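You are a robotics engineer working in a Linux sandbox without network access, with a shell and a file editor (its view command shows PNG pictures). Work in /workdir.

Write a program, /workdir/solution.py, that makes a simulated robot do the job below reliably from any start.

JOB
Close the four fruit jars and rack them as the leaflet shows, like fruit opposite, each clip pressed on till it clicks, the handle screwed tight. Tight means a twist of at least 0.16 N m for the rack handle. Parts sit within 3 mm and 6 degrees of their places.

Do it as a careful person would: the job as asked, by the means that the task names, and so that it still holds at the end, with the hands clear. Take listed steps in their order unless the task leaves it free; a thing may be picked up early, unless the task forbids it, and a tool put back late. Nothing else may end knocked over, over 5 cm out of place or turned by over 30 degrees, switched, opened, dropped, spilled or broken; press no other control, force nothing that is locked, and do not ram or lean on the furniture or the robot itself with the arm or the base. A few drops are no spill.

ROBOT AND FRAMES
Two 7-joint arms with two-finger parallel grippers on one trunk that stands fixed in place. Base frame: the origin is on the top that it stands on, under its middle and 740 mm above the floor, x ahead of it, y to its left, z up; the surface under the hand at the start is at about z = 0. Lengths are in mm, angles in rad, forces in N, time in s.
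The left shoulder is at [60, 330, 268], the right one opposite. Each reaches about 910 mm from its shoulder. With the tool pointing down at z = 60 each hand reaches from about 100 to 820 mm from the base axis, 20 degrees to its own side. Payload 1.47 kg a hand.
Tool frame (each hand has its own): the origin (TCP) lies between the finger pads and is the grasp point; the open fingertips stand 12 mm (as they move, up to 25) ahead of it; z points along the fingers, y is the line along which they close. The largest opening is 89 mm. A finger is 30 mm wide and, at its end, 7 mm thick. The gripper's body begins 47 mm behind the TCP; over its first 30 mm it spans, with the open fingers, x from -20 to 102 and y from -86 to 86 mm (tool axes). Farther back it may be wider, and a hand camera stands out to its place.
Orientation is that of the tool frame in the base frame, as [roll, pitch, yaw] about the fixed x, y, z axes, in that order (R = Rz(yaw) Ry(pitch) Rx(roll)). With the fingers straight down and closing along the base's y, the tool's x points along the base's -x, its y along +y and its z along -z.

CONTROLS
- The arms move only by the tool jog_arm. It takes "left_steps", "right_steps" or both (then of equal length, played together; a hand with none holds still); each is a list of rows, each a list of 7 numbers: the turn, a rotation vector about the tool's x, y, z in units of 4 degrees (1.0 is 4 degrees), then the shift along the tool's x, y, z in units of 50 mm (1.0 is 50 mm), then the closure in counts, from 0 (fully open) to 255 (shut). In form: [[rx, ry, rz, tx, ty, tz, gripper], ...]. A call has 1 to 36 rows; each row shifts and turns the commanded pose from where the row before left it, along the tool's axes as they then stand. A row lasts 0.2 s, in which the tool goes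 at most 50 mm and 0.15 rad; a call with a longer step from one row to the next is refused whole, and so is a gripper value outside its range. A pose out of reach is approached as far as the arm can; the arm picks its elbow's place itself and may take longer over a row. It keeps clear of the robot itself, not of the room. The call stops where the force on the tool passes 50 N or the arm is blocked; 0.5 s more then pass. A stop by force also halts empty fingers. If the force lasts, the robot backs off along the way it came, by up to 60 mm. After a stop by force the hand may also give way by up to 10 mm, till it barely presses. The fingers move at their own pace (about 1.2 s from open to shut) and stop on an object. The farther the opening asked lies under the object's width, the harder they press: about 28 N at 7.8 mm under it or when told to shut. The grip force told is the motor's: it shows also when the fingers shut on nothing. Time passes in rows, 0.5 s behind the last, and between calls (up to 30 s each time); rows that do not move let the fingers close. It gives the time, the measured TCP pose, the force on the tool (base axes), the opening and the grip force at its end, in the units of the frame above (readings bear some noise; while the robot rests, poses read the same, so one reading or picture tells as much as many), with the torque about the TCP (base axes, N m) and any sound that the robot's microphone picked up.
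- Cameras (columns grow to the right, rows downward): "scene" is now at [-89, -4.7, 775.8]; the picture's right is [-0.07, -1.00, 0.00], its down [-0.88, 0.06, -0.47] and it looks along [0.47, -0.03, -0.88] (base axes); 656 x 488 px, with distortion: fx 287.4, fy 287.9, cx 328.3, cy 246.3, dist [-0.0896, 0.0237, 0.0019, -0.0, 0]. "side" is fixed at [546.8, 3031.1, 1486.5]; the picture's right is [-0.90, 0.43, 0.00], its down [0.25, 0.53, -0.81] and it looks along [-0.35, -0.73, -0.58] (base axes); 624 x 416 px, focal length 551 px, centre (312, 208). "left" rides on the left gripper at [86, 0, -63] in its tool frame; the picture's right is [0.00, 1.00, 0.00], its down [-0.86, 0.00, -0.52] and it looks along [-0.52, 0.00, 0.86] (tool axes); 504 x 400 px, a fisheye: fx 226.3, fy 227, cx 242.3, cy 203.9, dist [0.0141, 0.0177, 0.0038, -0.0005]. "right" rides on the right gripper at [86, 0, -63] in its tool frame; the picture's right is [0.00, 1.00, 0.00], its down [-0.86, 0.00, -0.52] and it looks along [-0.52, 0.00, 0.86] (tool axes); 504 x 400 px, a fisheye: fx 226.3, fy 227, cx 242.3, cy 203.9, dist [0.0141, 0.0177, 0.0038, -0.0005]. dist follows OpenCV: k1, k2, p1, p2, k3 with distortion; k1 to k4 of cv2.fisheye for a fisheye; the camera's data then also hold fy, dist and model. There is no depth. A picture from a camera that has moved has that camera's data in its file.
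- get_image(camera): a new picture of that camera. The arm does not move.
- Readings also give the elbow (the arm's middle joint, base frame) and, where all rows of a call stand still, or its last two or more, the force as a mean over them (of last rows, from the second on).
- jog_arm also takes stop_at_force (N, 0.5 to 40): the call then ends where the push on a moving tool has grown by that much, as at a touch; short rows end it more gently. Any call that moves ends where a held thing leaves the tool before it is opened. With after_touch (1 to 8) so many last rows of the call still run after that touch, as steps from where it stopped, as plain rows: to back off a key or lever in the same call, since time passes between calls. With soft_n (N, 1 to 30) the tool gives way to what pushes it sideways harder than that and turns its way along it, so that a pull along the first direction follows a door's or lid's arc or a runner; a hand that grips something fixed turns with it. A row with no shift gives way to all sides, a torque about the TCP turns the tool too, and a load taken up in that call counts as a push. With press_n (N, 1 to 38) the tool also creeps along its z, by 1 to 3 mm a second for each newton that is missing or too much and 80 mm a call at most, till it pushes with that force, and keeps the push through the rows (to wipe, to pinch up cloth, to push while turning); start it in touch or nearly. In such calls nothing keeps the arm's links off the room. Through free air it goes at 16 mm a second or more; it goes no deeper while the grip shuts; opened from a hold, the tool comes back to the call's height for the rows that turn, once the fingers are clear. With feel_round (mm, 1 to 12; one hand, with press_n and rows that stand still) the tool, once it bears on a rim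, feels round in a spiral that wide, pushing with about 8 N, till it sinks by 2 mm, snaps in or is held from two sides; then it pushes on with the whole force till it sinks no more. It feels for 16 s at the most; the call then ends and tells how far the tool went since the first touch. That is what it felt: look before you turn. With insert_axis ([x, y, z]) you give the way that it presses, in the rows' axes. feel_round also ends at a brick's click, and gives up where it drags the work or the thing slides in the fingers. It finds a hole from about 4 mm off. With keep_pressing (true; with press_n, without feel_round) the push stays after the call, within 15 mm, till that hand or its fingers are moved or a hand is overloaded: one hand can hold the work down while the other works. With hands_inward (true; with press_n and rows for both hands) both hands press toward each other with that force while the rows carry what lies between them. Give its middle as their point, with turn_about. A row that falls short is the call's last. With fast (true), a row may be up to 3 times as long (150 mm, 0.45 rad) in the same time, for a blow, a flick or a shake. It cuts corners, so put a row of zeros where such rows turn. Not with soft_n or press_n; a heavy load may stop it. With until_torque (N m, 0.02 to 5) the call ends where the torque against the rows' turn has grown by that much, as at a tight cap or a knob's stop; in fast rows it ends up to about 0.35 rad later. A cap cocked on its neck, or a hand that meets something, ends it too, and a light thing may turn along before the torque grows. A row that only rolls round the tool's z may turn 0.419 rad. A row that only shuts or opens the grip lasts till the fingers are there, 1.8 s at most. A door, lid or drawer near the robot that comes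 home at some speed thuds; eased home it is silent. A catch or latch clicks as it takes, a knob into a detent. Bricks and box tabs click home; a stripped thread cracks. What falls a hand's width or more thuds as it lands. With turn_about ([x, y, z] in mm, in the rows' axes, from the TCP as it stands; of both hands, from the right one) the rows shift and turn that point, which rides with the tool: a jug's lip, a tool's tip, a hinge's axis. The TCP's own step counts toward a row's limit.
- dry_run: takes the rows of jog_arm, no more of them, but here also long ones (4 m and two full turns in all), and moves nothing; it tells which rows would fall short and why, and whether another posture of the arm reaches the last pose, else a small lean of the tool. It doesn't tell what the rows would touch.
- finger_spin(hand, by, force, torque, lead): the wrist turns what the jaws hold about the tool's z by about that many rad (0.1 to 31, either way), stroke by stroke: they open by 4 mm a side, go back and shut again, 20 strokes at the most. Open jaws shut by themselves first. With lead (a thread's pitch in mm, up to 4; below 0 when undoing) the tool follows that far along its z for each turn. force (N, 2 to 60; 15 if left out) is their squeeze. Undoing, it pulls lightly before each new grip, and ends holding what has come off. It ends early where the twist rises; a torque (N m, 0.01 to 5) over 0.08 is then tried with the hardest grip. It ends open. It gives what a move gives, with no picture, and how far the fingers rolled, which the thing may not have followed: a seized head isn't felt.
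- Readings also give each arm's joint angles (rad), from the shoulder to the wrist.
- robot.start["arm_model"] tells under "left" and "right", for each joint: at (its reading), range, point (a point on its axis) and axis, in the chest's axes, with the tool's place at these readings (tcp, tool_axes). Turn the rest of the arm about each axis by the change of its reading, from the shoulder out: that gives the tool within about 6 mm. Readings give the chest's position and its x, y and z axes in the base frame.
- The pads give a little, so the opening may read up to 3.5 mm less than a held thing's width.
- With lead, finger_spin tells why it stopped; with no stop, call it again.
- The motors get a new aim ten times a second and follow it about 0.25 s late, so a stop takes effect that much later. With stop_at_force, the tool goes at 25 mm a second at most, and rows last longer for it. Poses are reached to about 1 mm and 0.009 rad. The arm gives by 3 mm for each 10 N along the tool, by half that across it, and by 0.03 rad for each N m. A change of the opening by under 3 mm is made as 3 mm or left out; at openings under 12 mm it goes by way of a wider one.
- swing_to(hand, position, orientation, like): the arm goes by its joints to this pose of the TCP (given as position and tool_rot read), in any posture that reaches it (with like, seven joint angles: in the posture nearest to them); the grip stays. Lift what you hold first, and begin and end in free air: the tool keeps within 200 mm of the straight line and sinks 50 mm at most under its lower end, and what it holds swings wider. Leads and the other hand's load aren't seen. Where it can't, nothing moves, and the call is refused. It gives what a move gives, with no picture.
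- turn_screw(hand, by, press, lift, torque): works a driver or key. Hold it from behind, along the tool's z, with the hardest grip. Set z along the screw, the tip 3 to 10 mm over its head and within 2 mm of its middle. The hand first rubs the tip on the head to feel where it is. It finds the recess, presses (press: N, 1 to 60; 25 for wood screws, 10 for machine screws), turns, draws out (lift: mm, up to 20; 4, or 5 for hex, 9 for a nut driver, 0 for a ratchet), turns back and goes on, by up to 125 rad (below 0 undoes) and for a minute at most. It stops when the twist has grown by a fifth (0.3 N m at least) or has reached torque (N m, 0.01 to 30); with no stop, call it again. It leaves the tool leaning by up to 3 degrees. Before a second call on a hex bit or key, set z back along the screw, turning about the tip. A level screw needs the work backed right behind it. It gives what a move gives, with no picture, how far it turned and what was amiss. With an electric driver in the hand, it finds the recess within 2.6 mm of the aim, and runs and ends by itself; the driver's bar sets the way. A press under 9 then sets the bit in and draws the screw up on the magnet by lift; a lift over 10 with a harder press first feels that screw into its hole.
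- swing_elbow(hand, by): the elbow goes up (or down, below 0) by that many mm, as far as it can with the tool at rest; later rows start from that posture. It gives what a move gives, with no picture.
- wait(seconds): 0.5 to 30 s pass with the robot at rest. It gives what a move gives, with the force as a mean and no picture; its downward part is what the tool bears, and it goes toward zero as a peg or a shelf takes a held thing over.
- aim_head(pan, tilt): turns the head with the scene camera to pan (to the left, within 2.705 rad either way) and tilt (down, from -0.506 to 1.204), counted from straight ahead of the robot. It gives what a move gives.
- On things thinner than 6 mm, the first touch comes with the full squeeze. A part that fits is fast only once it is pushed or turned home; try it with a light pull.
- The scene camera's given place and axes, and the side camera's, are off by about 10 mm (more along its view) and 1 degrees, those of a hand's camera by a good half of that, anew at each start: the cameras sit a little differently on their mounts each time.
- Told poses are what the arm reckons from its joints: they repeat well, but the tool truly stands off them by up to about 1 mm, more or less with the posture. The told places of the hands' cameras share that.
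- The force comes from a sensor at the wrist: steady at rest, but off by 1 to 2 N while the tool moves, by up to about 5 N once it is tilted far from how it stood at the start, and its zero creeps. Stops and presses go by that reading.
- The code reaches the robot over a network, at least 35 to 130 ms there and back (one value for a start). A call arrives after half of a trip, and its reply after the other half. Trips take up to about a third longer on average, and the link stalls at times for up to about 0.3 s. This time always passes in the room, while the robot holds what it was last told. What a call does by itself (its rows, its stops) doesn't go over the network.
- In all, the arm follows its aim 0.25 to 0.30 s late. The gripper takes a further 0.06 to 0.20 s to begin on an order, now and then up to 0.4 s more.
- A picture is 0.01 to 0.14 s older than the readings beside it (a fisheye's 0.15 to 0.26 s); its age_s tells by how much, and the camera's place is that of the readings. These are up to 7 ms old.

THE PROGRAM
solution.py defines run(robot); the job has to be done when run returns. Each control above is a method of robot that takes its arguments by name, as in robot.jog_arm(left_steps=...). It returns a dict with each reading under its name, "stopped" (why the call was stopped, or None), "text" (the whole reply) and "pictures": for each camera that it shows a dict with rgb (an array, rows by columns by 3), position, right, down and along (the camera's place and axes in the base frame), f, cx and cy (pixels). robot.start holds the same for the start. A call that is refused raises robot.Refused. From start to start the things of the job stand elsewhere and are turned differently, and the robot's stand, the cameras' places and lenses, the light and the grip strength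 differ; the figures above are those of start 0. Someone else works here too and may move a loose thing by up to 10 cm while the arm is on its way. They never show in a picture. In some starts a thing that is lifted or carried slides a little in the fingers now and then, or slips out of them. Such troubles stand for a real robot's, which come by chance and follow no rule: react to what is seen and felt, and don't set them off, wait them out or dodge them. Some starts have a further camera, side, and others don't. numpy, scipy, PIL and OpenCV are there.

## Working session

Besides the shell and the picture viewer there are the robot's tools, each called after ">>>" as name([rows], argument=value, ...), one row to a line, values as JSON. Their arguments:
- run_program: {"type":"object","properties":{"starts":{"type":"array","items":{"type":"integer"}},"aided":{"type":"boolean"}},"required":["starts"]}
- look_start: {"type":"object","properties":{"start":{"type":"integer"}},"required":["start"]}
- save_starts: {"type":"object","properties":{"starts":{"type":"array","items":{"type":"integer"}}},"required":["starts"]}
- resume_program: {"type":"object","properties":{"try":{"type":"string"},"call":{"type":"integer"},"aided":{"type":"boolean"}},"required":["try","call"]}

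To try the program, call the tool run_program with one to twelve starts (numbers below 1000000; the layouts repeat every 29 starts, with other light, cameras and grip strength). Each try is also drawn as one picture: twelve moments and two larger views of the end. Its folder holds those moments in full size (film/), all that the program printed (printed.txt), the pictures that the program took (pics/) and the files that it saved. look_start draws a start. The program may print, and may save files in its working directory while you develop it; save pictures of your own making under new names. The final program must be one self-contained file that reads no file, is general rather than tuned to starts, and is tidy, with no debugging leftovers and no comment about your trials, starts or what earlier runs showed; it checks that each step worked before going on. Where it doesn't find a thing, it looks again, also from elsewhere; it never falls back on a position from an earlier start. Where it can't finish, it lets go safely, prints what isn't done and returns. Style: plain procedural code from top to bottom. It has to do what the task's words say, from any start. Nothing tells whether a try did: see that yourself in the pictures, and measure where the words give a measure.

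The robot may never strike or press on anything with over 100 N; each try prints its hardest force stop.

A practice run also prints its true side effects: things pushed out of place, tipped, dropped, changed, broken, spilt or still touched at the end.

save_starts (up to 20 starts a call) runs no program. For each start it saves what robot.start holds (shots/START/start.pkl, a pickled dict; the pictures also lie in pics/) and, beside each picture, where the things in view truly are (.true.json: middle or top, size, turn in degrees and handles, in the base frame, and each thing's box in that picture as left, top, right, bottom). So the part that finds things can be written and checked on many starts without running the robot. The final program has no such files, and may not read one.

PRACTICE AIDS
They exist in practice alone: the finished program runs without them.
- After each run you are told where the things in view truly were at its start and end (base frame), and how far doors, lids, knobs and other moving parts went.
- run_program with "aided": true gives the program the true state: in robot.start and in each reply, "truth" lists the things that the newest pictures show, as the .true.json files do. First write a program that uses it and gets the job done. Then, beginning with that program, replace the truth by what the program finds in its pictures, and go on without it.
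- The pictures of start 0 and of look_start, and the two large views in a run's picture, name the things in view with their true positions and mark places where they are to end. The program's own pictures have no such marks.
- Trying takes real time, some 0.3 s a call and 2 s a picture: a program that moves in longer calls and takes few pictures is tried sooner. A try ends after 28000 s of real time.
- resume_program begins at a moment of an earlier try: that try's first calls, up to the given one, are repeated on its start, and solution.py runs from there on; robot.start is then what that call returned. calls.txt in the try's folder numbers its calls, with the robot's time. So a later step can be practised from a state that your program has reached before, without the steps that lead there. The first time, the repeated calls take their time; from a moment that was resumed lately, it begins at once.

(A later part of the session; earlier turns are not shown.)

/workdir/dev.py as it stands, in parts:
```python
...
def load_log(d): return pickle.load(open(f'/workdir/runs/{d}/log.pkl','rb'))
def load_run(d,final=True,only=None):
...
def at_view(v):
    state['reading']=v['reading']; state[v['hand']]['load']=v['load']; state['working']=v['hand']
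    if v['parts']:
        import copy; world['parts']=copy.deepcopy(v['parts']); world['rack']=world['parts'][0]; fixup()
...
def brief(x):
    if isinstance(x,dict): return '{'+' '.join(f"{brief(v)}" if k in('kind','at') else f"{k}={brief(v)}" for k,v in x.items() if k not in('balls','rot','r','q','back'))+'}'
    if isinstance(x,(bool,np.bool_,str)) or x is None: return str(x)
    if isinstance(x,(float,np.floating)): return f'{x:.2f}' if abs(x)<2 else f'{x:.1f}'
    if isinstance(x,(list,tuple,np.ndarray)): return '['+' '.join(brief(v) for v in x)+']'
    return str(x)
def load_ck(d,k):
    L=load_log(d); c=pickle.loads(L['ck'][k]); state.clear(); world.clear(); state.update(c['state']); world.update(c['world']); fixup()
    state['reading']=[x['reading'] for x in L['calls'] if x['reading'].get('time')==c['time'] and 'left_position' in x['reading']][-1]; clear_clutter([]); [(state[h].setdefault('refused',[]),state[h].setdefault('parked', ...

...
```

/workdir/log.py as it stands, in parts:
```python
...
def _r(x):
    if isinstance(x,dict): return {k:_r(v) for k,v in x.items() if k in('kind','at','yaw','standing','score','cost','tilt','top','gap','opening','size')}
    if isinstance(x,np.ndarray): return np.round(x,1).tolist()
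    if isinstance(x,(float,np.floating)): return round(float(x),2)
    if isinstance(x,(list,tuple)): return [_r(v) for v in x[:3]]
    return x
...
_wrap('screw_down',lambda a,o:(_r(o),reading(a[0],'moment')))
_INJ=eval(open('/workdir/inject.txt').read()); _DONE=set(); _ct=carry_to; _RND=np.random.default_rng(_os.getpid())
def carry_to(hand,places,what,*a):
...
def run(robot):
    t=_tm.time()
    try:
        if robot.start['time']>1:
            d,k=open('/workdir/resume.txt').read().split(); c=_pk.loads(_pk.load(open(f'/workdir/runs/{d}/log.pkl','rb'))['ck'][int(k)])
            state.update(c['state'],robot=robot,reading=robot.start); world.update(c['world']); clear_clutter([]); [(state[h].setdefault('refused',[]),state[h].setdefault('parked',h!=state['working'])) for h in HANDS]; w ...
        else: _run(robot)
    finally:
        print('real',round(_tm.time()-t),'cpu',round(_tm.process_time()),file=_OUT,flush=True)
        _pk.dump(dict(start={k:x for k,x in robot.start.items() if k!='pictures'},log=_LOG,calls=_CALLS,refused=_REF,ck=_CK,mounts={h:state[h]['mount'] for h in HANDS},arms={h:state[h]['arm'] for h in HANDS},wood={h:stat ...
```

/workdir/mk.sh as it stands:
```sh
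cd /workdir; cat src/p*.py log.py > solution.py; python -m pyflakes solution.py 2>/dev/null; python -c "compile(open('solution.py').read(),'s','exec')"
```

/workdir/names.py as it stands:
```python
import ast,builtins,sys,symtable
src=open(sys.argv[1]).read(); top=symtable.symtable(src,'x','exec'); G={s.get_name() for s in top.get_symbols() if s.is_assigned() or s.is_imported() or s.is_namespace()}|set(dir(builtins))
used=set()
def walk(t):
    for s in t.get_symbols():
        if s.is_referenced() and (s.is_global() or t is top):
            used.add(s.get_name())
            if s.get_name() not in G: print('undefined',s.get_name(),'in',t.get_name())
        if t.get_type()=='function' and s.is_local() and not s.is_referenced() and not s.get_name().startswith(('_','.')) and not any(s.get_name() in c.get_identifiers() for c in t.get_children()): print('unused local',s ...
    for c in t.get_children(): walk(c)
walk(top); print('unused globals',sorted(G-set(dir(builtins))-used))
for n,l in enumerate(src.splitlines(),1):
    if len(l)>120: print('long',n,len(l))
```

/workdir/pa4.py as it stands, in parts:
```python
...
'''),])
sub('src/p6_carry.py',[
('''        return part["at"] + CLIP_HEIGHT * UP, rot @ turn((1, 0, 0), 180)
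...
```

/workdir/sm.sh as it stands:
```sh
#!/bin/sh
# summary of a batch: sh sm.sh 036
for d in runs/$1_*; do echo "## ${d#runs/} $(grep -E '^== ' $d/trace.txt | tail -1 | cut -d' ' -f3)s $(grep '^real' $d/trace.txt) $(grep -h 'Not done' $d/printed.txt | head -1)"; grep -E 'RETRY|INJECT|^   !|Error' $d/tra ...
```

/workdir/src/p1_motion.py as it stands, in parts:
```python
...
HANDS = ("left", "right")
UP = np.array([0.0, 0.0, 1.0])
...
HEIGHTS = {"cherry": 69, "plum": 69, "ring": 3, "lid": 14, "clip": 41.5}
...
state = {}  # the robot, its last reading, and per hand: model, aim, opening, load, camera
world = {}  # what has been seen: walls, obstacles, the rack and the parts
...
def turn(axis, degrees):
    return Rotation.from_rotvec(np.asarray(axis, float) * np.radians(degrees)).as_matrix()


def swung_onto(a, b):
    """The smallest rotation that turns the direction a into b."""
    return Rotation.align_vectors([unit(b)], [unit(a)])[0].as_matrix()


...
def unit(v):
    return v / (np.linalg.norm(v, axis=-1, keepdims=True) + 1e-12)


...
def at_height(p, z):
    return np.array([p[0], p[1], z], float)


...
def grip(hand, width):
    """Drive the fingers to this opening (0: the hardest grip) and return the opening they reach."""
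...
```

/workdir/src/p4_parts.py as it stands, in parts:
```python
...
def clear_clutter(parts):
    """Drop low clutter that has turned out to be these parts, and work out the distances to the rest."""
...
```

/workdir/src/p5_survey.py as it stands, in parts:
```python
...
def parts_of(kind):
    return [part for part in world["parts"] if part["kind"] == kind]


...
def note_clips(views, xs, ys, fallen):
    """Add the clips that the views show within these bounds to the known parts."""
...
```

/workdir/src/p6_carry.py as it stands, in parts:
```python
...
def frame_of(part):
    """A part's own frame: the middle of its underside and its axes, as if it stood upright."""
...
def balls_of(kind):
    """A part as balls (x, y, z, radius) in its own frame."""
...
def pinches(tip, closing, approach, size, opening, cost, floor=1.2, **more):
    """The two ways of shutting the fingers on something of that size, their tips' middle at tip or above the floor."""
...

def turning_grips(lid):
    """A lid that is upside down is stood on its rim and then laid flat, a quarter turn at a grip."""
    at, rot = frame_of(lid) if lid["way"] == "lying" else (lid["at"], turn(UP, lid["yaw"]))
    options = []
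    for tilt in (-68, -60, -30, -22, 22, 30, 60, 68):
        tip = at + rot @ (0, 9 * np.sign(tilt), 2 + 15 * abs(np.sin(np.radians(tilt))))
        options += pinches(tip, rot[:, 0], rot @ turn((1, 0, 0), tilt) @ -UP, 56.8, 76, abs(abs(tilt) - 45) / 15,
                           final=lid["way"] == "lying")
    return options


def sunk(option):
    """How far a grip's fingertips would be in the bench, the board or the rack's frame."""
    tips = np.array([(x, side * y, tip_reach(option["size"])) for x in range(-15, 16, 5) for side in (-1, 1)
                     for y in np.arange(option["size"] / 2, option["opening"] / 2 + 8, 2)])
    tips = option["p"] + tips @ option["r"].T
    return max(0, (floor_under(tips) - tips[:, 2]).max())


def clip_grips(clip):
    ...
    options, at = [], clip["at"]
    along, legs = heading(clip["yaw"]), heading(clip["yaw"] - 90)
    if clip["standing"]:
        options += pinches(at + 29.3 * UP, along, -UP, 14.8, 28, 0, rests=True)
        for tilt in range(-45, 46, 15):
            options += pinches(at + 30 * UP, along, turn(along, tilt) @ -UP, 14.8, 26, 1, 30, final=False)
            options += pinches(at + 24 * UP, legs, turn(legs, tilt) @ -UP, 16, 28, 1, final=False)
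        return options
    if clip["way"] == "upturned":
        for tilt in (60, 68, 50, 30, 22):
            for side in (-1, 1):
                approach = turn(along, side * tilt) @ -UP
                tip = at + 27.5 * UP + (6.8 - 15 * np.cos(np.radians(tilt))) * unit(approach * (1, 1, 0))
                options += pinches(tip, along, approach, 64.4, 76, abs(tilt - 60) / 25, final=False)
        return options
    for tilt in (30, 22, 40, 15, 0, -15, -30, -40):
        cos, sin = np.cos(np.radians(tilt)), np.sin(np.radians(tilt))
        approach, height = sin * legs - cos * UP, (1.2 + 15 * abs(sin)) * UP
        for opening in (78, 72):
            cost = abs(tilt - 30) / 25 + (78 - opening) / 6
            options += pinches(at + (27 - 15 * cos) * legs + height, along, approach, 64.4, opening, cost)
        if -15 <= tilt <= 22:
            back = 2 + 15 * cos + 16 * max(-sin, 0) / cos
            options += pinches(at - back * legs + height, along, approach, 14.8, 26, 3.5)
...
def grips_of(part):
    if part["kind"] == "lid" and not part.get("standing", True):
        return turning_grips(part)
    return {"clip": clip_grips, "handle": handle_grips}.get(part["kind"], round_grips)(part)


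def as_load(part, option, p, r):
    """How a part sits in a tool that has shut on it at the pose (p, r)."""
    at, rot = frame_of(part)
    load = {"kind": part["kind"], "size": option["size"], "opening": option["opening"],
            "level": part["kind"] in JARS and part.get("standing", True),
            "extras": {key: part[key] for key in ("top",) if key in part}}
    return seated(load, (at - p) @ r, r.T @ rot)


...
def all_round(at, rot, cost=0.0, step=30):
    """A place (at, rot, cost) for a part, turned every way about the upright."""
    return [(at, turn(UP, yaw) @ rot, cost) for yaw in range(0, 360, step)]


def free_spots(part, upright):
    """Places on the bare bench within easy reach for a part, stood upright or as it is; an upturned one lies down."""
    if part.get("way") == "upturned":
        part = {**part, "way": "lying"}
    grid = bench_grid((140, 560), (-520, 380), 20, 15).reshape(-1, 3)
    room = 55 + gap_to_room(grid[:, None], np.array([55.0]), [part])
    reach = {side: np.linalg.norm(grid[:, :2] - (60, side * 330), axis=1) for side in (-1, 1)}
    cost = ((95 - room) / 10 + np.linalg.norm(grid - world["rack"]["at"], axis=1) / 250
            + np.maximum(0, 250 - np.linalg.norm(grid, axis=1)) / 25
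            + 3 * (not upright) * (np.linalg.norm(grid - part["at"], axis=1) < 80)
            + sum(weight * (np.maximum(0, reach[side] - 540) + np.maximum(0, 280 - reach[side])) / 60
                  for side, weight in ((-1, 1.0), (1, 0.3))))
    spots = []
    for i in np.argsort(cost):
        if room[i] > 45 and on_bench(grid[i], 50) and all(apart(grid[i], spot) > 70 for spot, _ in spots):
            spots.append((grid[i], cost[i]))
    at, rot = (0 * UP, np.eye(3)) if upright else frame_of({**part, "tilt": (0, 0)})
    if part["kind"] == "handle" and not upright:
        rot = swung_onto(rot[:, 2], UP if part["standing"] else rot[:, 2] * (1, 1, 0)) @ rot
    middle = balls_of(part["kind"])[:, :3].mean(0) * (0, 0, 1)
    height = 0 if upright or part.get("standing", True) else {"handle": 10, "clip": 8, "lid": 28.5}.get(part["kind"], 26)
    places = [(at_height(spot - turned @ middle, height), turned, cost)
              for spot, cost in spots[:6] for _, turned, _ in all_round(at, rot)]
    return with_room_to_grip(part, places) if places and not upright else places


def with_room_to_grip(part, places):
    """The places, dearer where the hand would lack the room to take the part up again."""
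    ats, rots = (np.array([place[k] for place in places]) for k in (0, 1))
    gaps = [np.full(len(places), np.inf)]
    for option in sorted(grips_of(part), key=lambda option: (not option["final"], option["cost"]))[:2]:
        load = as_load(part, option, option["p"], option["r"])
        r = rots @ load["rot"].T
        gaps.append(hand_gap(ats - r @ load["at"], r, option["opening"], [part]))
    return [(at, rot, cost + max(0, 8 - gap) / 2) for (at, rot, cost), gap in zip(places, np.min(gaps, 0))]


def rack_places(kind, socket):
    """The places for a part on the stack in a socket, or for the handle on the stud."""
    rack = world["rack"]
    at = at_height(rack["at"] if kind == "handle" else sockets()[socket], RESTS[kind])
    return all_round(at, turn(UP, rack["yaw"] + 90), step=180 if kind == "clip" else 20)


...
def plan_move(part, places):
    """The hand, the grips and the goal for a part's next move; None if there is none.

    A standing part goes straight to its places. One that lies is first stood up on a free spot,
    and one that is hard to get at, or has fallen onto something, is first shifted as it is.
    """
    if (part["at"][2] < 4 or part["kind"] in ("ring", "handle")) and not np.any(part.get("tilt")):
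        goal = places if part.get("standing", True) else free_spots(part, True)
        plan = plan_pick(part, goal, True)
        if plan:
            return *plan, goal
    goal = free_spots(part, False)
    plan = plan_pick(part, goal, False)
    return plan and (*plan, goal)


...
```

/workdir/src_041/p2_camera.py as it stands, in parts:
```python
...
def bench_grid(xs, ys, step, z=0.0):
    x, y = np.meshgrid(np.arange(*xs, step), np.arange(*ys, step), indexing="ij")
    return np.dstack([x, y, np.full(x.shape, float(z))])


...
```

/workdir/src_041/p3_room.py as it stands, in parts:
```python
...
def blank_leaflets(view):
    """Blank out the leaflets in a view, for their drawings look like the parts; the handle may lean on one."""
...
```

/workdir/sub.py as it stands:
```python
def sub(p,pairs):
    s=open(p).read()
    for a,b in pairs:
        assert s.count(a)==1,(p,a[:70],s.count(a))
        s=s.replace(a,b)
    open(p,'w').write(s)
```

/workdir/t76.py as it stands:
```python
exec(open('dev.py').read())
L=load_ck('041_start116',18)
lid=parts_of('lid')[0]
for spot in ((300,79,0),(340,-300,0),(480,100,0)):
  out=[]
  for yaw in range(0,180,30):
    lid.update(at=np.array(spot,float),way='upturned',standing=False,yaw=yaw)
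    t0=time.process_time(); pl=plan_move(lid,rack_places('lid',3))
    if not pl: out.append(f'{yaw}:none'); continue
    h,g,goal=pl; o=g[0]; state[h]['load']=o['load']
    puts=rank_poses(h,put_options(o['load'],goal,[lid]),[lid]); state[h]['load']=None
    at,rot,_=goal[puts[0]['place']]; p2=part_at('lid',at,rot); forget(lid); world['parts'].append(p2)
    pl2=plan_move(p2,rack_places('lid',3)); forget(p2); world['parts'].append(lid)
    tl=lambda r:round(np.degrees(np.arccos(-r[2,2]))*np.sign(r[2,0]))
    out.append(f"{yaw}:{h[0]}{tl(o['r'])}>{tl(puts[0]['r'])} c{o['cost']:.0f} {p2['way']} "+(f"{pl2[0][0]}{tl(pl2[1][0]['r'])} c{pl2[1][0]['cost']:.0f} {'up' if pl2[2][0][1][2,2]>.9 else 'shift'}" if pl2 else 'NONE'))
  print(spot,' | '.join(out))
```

```bash
cd /workdir && cat > pa5.py <<'EOF'
from sub import sub
sub('src/p6_carry.py',[
('''        tip = at + rot @ (0, 9 * np.sign(tilt), 2 + 15 * abs(np.sin(np.radians(tilt))))
        options += pinches(tip, rot[:, 0], rot @ turn((1, 0, 0), tilt) @ -UP, 56.8, 76, abs(abs(tilt) - 45) / 15,
                           final=lid["way"] == "lying")
''','''        approach = rot @ turn((1, 0, 0), tilt) @ -UP
        tip = at + rot @ (0, 9 * np.sign(tilt), 2 + 15 * abs(np.sin(np.radians(tilt))))
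        if approach[2] < 0:
            options += pinches(tip, rot[:, 0], approach, 56.8, 76, 4 * abs(approach[2] + 0.86),
                               final=lid["way"] == "lying")
'''),])
EOF
python pa5.py; sed -i 's/(340,-300,0)/(250,-200,0)/' t76.py; python t76.py; python - <<'EOF'
s=open('/workdir/log.py').read()
s=s.replace("world.update(c['world']); clear_clutter([]);","world.update(c['world']); [p.setdefault('way','standing' if p['standing'] else 'lying') for p in parts_of('clip')]; clear_clutter([]);")
open('/workdir/log.py','w').write(s)
EOF
grep -n "^ *[0-9]* .*1014.1" runs/041_start116/calls.txt | head -3; sed -n 1,3p runs/041_start116/calls.txt | cut -c1-150; grep -n "1014\." runs/041_start116/calls.txt | cut -c1-100
```

```text
(300, 79, 0) 0:r-30>60 c2 lying r-22 c3 up | 30:r-30>60 c2 lying r-22 c3 up | 60:r-30>60 c2 lying r-22 c3 up | 90:r-30>60 c3 lying r-22 c3 up | 120:none | 150:r60>-30 c8 lying l-30 c2 up
(250, -200, 0) 0:r-30>60 c3 lying r-22 c3 up | 30:r-30>60 c3 lying r-22 c3 up | 60:none | 90:none | 120:none | 150:none
(480, 100, 0) 0:r-22>68 c3 lying r-22 c3 up | 30:r-30>60 c3 lying r-22 c3 up | 60:r-22>68 c3 lying r-22 c3 up | 90:r-30>60 c3 lying r-22 c3 up | 120:r-22>68 c3 lying r-22 c3 up | 150:r-22>68 c6 lying r-22 c3 up
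668:668 1014.1 s jog_arm
1 1.3 s jog_arm
2 2.9 s swing_to
3 4.5 s swing_to
668:668 1014.1 s jog_arm
669:669 1014.3 s get_image
```

```bash
cd /workdir && cat > pa6.py <<'EOF'
from sub import sub
s=open('src/p6_carry.py').read()
a=s.index('def turning_grips'); b=s.index('def sunk(')
s=s[:a]+'''def turning_grips(lid):
    """A lid that is upside down is stood on its rim and then laid flat, a quarter turn at a grip."""
    options = []
    for yaw in [lid["yaw"]] if lid["way"] == "lying" else range(0, 180, 30):
        at, rot = frame_of(lid) if lid["way"] == "lying" else (lid["at"], turn(UP, yaw))
        for tilt in (-68, -60, -30, -22, 22, 30, 60, 68):
            approach = rot @ turn((1, 0, 0), tilt) @ -UP
            tip = at + rot @ (0, 9 * np.sign(tilt), 2 + 15 * abs(np.sin(np.radians(tilt))))
            if approach[2] < 0:
                options += pinches(tip, rot[:, 0], approach, 56.8, 76, 4 * abs(approach[2] + 0.86), yaw=yaw)
    return options


'''+s[b:]
a=s.index('def free_spots'); b=s.index('    grid = bench_grid((140, 560)')
s=s[:a]+'''def free_spots(part, righted):
    """Places on the bare bench within easy reach for a part, as it is or righted by a quarter turn."""
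'''+s[b:]
a=s.index('    at, rot = (0 * UP, np.eye(3)) if upright'); b=s.index('def with_room_to_grip')
s=s[:a]+'''    rot = frame_of({**part, "tilt": (0, 0)})[1]
    if righted:
        rot = turn((1, 0, 0), -90 * (part.get("way") == "upturned"))
    elif part["kind"] == "handle":
        rot = swung_onto(rot[:, 2], UP if part["standing"] else rot[:, 2] * (1, 1, 0)) @ rot
    height = {"handle": 10, "clip": 8, "lid": 28.5}.get(part["kind"], 26)
    if abs(rot[2, 2]) > 0.7:
        height = HEIGHTS[part["kind"]] if rot[2, 2] < 0 else 0
    middle = balls_of(part["kind"])[:, :3].mean(0) * (0, 0, 1)
    places = [(at_height(spot - turned @ middle, height), turned, cost)
              for spot, cost in spots[:6] for _, turned, _ in all_round(spot, rot)]
    return with_room_to_grip(part, places) if places and not righted else places


'''+s[b:]
open('src/p6_carry.py','w').write(s)
sub('src/p6_carry.py',[
('3 * (not upright) *','3 * (not righted) *'),
('''    at, rot = frame_of(part)
    load = {"kind": part["kind"], "size"''','''    at, rot = frame_of({**part, "yaw": option["yaw"]} if "yaw" in option else part)
    load = {"kind": part["kind"], "size"'''),
('''        for tilt in (60, 68, 50, 30, 22):
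            for side in (-1, 1):
                approach = turn(along, side * tilt) @ -UP
                tip = at + 27.5 * UP + (6.8 - 15 * np.cos(np.radians(tilt))) * unit(approach * (1, 1, 0))
                options += pinches(tip, along, approach, 64.4, 76, abs(tilt - 60) / 25, final=False)
''','''        for tilt in (-68, -60, -30, -22, 0, 22, 30, 60, 68):
            approach = turn(along, tilt) @ -UP
            tip = at + 27.5 * UP + (6.8 + 15 * approach[2]) * unit(approach * (1, 1, 0))
            options += pinches(tip, along, approach, 64.4, 76, 4 * abs(approach[2] + 0.86), final=bool(tilt))
'''),
('''    A standing part goes straight to its places. One that lies is first stood up on a free spot,
''','''    A standing part goes straight to its places. One that doesn't is first righted on a free spot,
'''),
])
EOF
python pa6.py; python t76.py; cat > t77.py <<'EOF'
exec(open('dev.py').read())
for d,n,at in pickle.load(open('v/cases.pkl','rb'))[:8]:
    L=load_log(d); e=L['log'][n-1]
    k=max(i for i,c in enumerate(L['ck']) if pickle.loads(c)['time']<e['reading']['time']); load_ck(d,k)
    V=load_run(d,True,lambda k,e:n-3<=k<n and 'search_near' in e['tag']); at_view(V[-1]); clear_clutter([])
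    for h in HANDS: state[h]['parked']=h!=state['working']
    n0=len(world['parts']); note_clips([blank_leaflets(v) for v in V],(at[0]-170,at[0]+170),(at[1]-170,at[1]+170),True)
    for c in world['parts'][n0:]:
        pl=plan_move(c,rack_places('clip',0)); tl=lambda r:round(np.degrees(np.arccos(-r[2,2]))*np.sign(r[2,0]))
        print(d,n,brief(c),pl and (pl[0],tl(pl[1][0]['r']),round(pl[1][0]['cost']),round(pl[2][0][1][2,2])))
EOF
python t77.py
```

```text
(300, 79, 0) 0:r60>-30 c8 lying l-30 c3 up | 30:r60>-30 c8 lying l-30 c3 up | 60:r60>-30 c8 lying l-30 c3 up | 90:r60>-30 c8 lying l-30 c3 up | 120:r60>-30 c8 lying l-30 c3 up | 150:r60>-30 c8 lying l-30 c3 up
(250, -200, 0) 0:r60>-30 c5 lying l-30 c3 up | 30:r60>-30 c5 lying l-30 c3 up | 60:r60>-30 c5 lying l-30 c3 up | 90:r60>-30 c5 lying l-30 c3 up | 120:r60>-30 c5 lying l-30 c3 up | 150:r60>-30 c5 lying l-30 c3 up
(480, 100, 0) 0:r-22>68 c3 lying r-22 c3 up | 30:r-22>68 c3 lying r-22 c3 up | 60:r-22>68 c3 lying r-22 c3 up | 90:r-22>68 c3 lying r-22 c3 up | 120:r-22>68 c3 lying r-22 c3 up | 150:r-22>68 c3 lying r-22 c3 up
040_start105 85 {clip [279.7 -114.7 0.00] yaw=42.2 way=upturned standing=False score=0.39} ('right', -30, 3, 0)
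041_start109 77 {clip [432.1 -208.7 0.00] yaw=111.2 way=upturned standing=False score=0.37} ('left', -30, 4, 0)
041_start109 81 {clip [490.9 -471.5 0.00] yaw=171.7 way=upturned standing=False score=0.42} ('right', -22, 2, -1)
041_start111 100 {clip [283.6 9.6 0.00] yaw=35.0 way=upturned standing=False score=0.37} ('right', -30, 2, 0)
041_start112 101 {clip [392.6 76.7 0.00] yaw=2.1 way=upturned standing=False score=0.51} ('left', -30, 2, -1)
041_start114 100 {clip [458.8 -176.6 0.00] yaw=47.3 way=upturned standing=False score=0.37} ('right', 22, 2, -1)
041_start114 104 {clip [153.0 -151.7 0.00] yaw=65.1 way=upturned standing=False score=0.39} ('left', 30, 2, -1)
041_start115 87 {clip [521.7 -362.7 0.00] yaw=124.2 way=upturned standing=False score=0.49} ('right', -22, 5, 0)
```

```bash
cd /workdir && cat > pa7.py <<'EOF'
from sub import sub
s=open('src/p6_carry.py').read()
a=s.index('def turning_grips'); b=s.index('def sunk(')
s=s[:a]+'''def righting_grips(part):
    """Grips that lay an upturned lid or clip on its side, and one for a lid that stands on its rim flat."""
    options, is_lid = [], part["kind"] == "lid"
    for yaw in part["yaw"] + np.arange(0, 360 if part["way"] == "upturned" else 1, 30 if is_lid else 180):
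        at, rot = frame_of({**part, "yaw": yaw})
        for tilt in np.radians((0, 22, 30, 60, 68)):
            sin, cos = np.sin(tilt), np.cos(tilt)
            if not is_lid:
                tip, approach = (0, 6.8 - 15 * cos, 14), (0, sin, cos)
            elif part["way"] == "upturned":
                tip, approach = (0, 9, 12 - 15 * sin), (0, sin, cos)
            else:
                tip, approach = (0, 9, 2 + 15 * cos), (0, cos, -sin)
            options += pinches(at + rot @ tip, rot[:, 0], rot @ approach, 56.8 if is_lid else 64.4, 76,
                               4 * abs(cos - 0.86), yaw=yaw)
    return options


'''+s[b:]
a=s.index('    if clip["way"] == "upturned":'); b=s.index('    for tilt in (30, 22, 40, 15, 0')
s=s[:a]+s[b:]
open('src/p6_carry.py','w').write(s)
sub('src/p6_carry.py',[
('''    if part["kind"] == "lid" and not part.get("standing", True):
        return turning_grips(part)
''','''    if part.get("way") == "upturned" or (part["kind"], part.get("way")) == ("lid", "lying"):
        return righting_grips(part)
'''),
('''and one for a lid that stands on its rim flat."""''','''or lay flat a lid that stands on its rim."""'''),
])
EOF
python pa7.py; python t76.py; python t77.py
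```

```text
(300, 79, 0) 0:r-22>68 c3 lying r-22 c3 up | 30:r-22>68 c3 lying r-22 c3 up | 60:r-22>68 c3 lying r-22 c3 up | 90:r-22>68 c3 lying r-22 c3 up | 120:r-22>68 c3 lying r-22 c3 up | 150:r-22>68 c3 lying r-22 c3 up
(250, -200, 0) 0:r-30>60 c3 lying r-22 c3 up | 30:r-30>60 c3 lying r-22 c3 up | 60:r-30>60 c3 lying r-22 c3 up | 90:r-30>60 c3 lying r-22 c3 up | 120:r-30>60 c3 lying r-22 c3 up | 150:r-30>60 c3 lying r-22 c3 up
(480, 100, 0) 0:r-22>68 c3 lying r-22 c3 up | 30:r-22>68 c3 lying r-22 c3 up | 60:r-22>68 c3 lying r-22 c3 up | 90:r-22>68 c3 lying r-22 c3 up | 120:r-22>68 c3 lying r-22 c3 up | 150:r-22>68 c3 lying r-22 c3 up
040_start105 85 {clip [279.7 -114.7 0.00] yaw=42.2 way=upturned standing=False score=0.39} ('right', -30, 3, 0)
041_start109 77 {clip [432.1 -208.7 0.00] yaw=111.2 way=upturned standing=False score=0.37} ('left', -30, 4, 0)
041_start109 81 {clip [490.9 -471.5 0.00] yaw=171.7 way=upturned standing=False score=0.42} ('right', -30, 2, 0)
041_start111 100 {clip [283.6 9.6 0.00] yaw=35.0 way=upturned standing=False score=0.37} ('left', -30, 2, 0)
041_start112 101 {clip [392.6 76.7 0.00] yaw=2.1 way=upturned standing=False score=0.51} ('left', -30, 2, 0)
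041_start114 100 {clip [458.8 -176.6 0.00] yaw=47.3 way=upturned standing=False score=0.37} ('right', -22, 3, 0)
041_start114 104 {clip [153.0 -151.7 0.00] yaw=65.1 way=upturned standing=False score=0.39} ('left', -30, 2, 0)
041_start115 87 {clip [521.7 -362.7 0.00] yaw=124.2 way=upturned standing=False score=0.49} ('right', -22, 5, 0)
```

```bash
cd /workdir && echo "041_start116 18" > resume.txt && sh mk.sh && python names.py solution.py | grep -v "^unused local\|^long 2[45]"
```

```text
undefined finish in run
unused globals []
long 265 121
long 904 122
long 910 122
long 932 123
```

>>> resume_program(try="runs/041_start116", call=668, aided=true)

```text
start 116: the program ran to its end; ended at 2191 s after 749 calls; force stops 0; side effects: none; picture: runs/042_start116/film.png
truly, at the start (base frame, mm): preserving rack middle [414.0, -76.0, 15.0], turned -93.0 degrees; cherry jar middle [229.0, -4.0, 35.0], turned 7.0 degrees; rubber ring middle [319.0, -286.0, 18.0], turned -89.0 degrees; glass lid middle [245.0, 129.0, 7.0], turned 82.0 degrees; yellow plum jar middle [141.0, -62.0, 35.0], turned -44.0 degrees; rubber ring middle [321.0, -376.0, 18.0], turned -89.0 degrees; glass lid middle [281.0, 316.0, 7.0], turned -94.0 degrees; cherry jar middle [424.0, 327.0, 35.0], turned -137.0 degrees; rubber ring middle [409.0, -284.0, 18.0], turned -89.0 degrees; glass lid middle [368.0, 116.0, 7.0], turned 90.0 degrees; yellow plum jar middle [147.0, 145.0, 35.0], turned 39.0 degrees; rubber ring middle [411.0, -374.0, 18.0], turned -89.0 degrees; glass lid middle [390.0, 220.0, 7.0], turned -173.0 degrees; spring clip middle [598.0, -358.0, 8.0], turned 96.0 degrees; spring clip middle [504.0, -257.0, 8.0], turned -68.0 degrees; spring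 clip middle [426.0, -494.0, 8.0], turned -141.0 degrees
truly, at the end (base frame, mm): preserving rack middle [415.0, -76.0, 15.0], turned -93.0 degrees; cherry jar middle [369.0, -116.0, 43.0], turned -86.0 degrees; rubber ring middle [374.0, -29.0, 70.0], turned -58.0 degrees; glass lid middle [368.0, -116.0, 78.0], turned 11.0 degrees; yellow plum jar middle [457.0, -120.0, 43.0], turned 87.0 degrees; rubber ring middle [457.0, -120.0, 70.0], turned -57.0 degrees; glass lid middle [462.0, -32.0, 78.0], turned -126.0 degrees; cherry jar middle [462.0, -33.0, 43.0], turned -167.0 degrees; rubber ring middle [462.0, -33.0, 70.0], turned -59.0 degrees; glass lid middle [457.0, -120.0, 78.0], turned -90.0 degrees; yellow plum jar middle [374.0, -29.0, 43.0], turned 86.0 degrees; rubber ring middle [368.0, -116.0, 70.0], turned 42.0 degrees; glass lid middle [374.0, -29.0, 78.0], turned 175.0 degrees; spring clip middle [374.0, -29.0, 79.0], turned -93.0 degrees; spring clip middle [462.0, -33.0, 79.0], turned 87.0 degrees; spring clip middle [457.0, -120.0, 79.0], turned -93.0 degrees
Starting a step over: the lid is upside down.
Starting a step over: the clip has slipped out of the fingers.
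Starting a step over: the clip has slipped out of the fingers.
Starting a step over: the clip has slipped out of the fingers.
Starting a step over: the handle isn't where it was.
```

```bash
cd /workdir && ls runs | tail -3 && grep -E "RETRY|INJECT|plan_pick|search_near|^   !|screw_down" runs/042_start116/trace.txt | grep -v snap | cut -c1-150 | head -50
```

```text
041_start126
041_start131
042_start116
1014 v0 plan_pick (lid True (right {size: 56.8 opening: 76 cost: 1.13} tilt 0)) [0.6s]
1141 RETRY the lid is upside down
1188 v3 plan_pick (lid True (right {size: 56.8 opening: 76 cost: 2.0 yaw: 329.91} tilt 30)) [0.4s]
1223 v4 plan_pick (lid True (right {size: 56.8 opening: 76 cost: 2.26 yaw: -269.83} tilt 30)) [0.4s]
1259 v5 plan_pick (lid True (right {size: 56.8 opening: 76 cost: 1.34} tilt 0)) [0.4s]
1295 v8 plan_pick (clip True (right {size: 64.4 opening: 78 cost: 3.9} tilt 22)) [0.6s]
1318 v9 INJECT ('clip2', 1) [473.1, -268.7, 112.7]
1321 RETRY the clip has slipped out of the fingers
1339 v12 search_near ([490.9 -258.2 92.4] [{clip [514.6 -363.0 0.0] yaw: 348.38 False s0.6} {clip [605.0 -358.0 0.0] yaw: 275.28 False s0.55} {clip [4
1339 v12 plan_pick (clip True (right {size: 14.8 opening: 26 cost: 5.94} tilt 22)) [0.4s]
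1370 v13 INJECT ('clip2', 2) [491.5, -278.1, 200.0]
   ! 1371.5 traced/add_clip/fetch/pick/grip thud 
1373 RETRY the clip has slipped out of the fingers
1393 v16 search_near ([518.7 -227.3 190.9] [{clip [514.6 -363.0 0.0] yaw: 348.38 False s0.6} {clip [605.0 -358.0 0.0] yaw: 275.28 False s0.55} {clip [
1428 v17 plan_pick (clip True None) [0.3s]
1428 v17 plan_pick (clip False (right {size: 64.4 opening: 78 cost: 3.2} tilt 15)) [0.5s]
1451 v18 INJECT ('clip2', 3) [487.8, -186.6, 208.6]
   ! 1452.7 traced/add_clip/fetch/pick/grip thud 
1454 RETRY the clip has slipped out of the fingers
1472 v21 search_near ([486.2 -212.1 197.5] [{clip [514.6 -363.0 0.0] yaw: 348.38 False s0.6} {clip [605.0 -358.0 0.0] yaw: 275.28 False s0.55} {clip [
1510 v22 plan_pick (clip True (right {size: 64.4 opening: 78 cost: 3.95} tilt 30)) [0.5s]
1552 v23 plan_pick (clip True (right {size: 14.8 opening: 28 cost: 1.45} tilt 0)) [0.1s]
1591 v25 plan_pick (clip True None) [0.1s]
1591 v25 plan_pick (clip False (right {size: 13.5 opening: 26 cost: 4.4} tilt 15)) [0.5s]
1639 v26 plan_pick (clip True (right {size: 64.4 opening: 78 cost: 2.12} tilt 30)) [0.5s]
1676 v27 plan_pick (clip True (right {size: 14.8 opening: 28 cost: 1.47} tilt 0)) [0.1s]
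1714 v29 plan_pick (clip True (right {size: 64.4 opening: 78 cost: 3.72} tilt 22)) [0.6s]
1753 v30 plan_pick (clip True (right {size: 14.8 opening: 28 cost: 1.54} tilt 0)) [0.1s]
1798 v32 plan_pick (clip True None) [0.0s]
1798 v32 plan_pick (clip False (right {size: 13.5 opening: 26 cost: 7.27} tilt 30)) [0.5s]
1838 v33 plan_pick (clip True (right {size: 64.4 opening: 78 cost: 2.29} tilt 30)) [0.5s]
1876 v34 plan_pick (clip True (right {size: 14.8 opening: 28 cost: 1.66} tilt 0)) [0.1s]
1919 v36 plan_pick (handle True (right {size: 10 opening: 22 cost: 3.41} tilt 24)) [0.6s]
1928 RETRY the handle isn't where it was
1945 v40 search_near ([570.9 -478.3 9.0] [{handle [569.3 -477.3 9.0] False s0.76}]) [1.2s]
1945 v40 plan_pick (handle True (right {size: 10 opening: 22 cost: 3.93} tilt 15)) [0.6s]
1988 v41 plan_pick (handle True (right {size: 18.4 opening: 44 cost: 2.27} tilt 0)) [0.1s]
   ! 2175.1 traced/add_handle/screw_down/spin None stopped in row 14 (right hand): the torque grew by the amount asked; the commanded pose is now the 
2178 v44 screw_down (None [0.03 0.11 0.25]) [0.5s]
```

View /workdir/runs/042_start116/film.png

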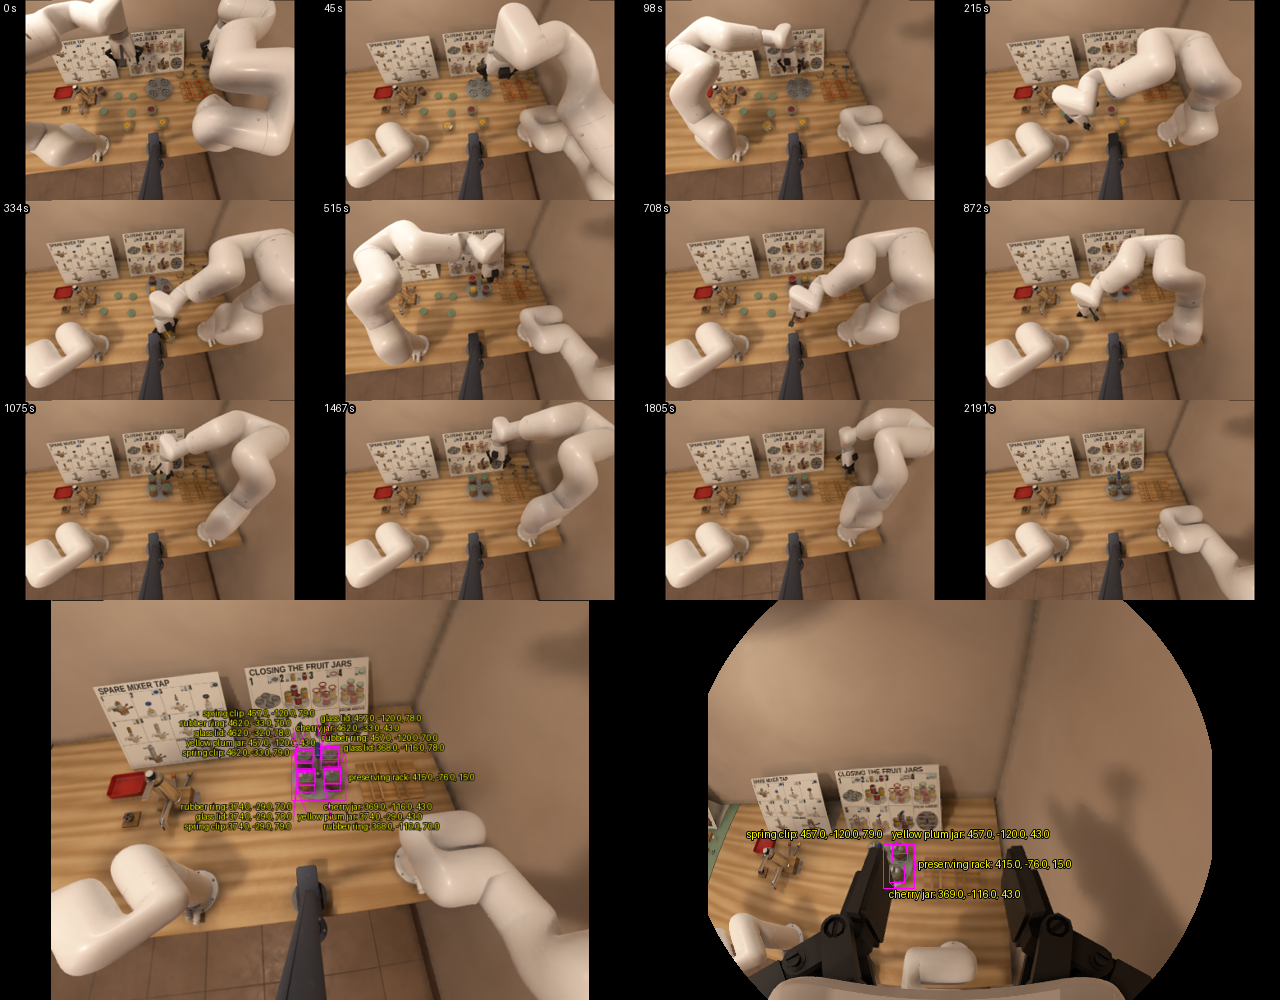

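```bash
cd /workdir && python - <<'EOF'
s=open('/workdir/log.py').read()
s=s.replace("_INJ=eval(open('/workdir/inject.txt').read());","_INJ=INJECTED;").replace("'kind','at','yaw','standing',","'kind','at','yaw','way',")
open('/workdir/log.py','w').write(s)
open('/workdir/mk.sh','w').write('#!/bin/sh\n{ cat src/p*.py; sed "s/INJECTED/$(cat inject.txt)/" log.py; } > solution.py\n')
import pickle
L=pickle.load(open('/workdir/runs/042_start116/log.pkl','rb'))
print([(n,[p['way'] for p in e['parts'] if p['kind']=='clip']) for n,e in enumerate(L['log']) if n in (12,16,17,21,22)])
EOF
echo "{}" > inject.txt; sh mk.sh; grep -n "_INJ=" solution.py | cut -c1-60; grep -n "" solution.py | sed -n '265p;904p;910p;932p'
```

```text
[(12, ['lying', 'lying', 'lying', 'lying']), (16, ['lying', 'lying', 'lying', 'lying']), (17, ['lying', 'lying', 'lying', 'lying']), (21, ['lying', 'lying', 'lying', 'lying']), (22, ['lying', 'lying', 'lying', 'lying'])]
2511:_INJ={}; _DONE=set(); _ct=carry_to; _RND=np.random.defa
265:    return np.minimum(gap, gap_between(whole, whole_radii, rest, np.r_[link_radii, finger_radii, MAST[2:, 3] - 30]) - 28)
904:        for colour, inside, weight, outline, circles in RIMS["lid on ring" if kind == "lid" and centre[2] > 60 else kind]:
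910:            sides = [np.concatenate([edge + normals * sign * k * blur for k in (1.0, 2.2)]) for sign in (-inside, inside)]
932:    best, score = best_fit(rim_score(views, kind, start), (*start, *tilt), (reach, reach, rise, 0, 0), (1.5, 1.5, 3, 1, 1))
```

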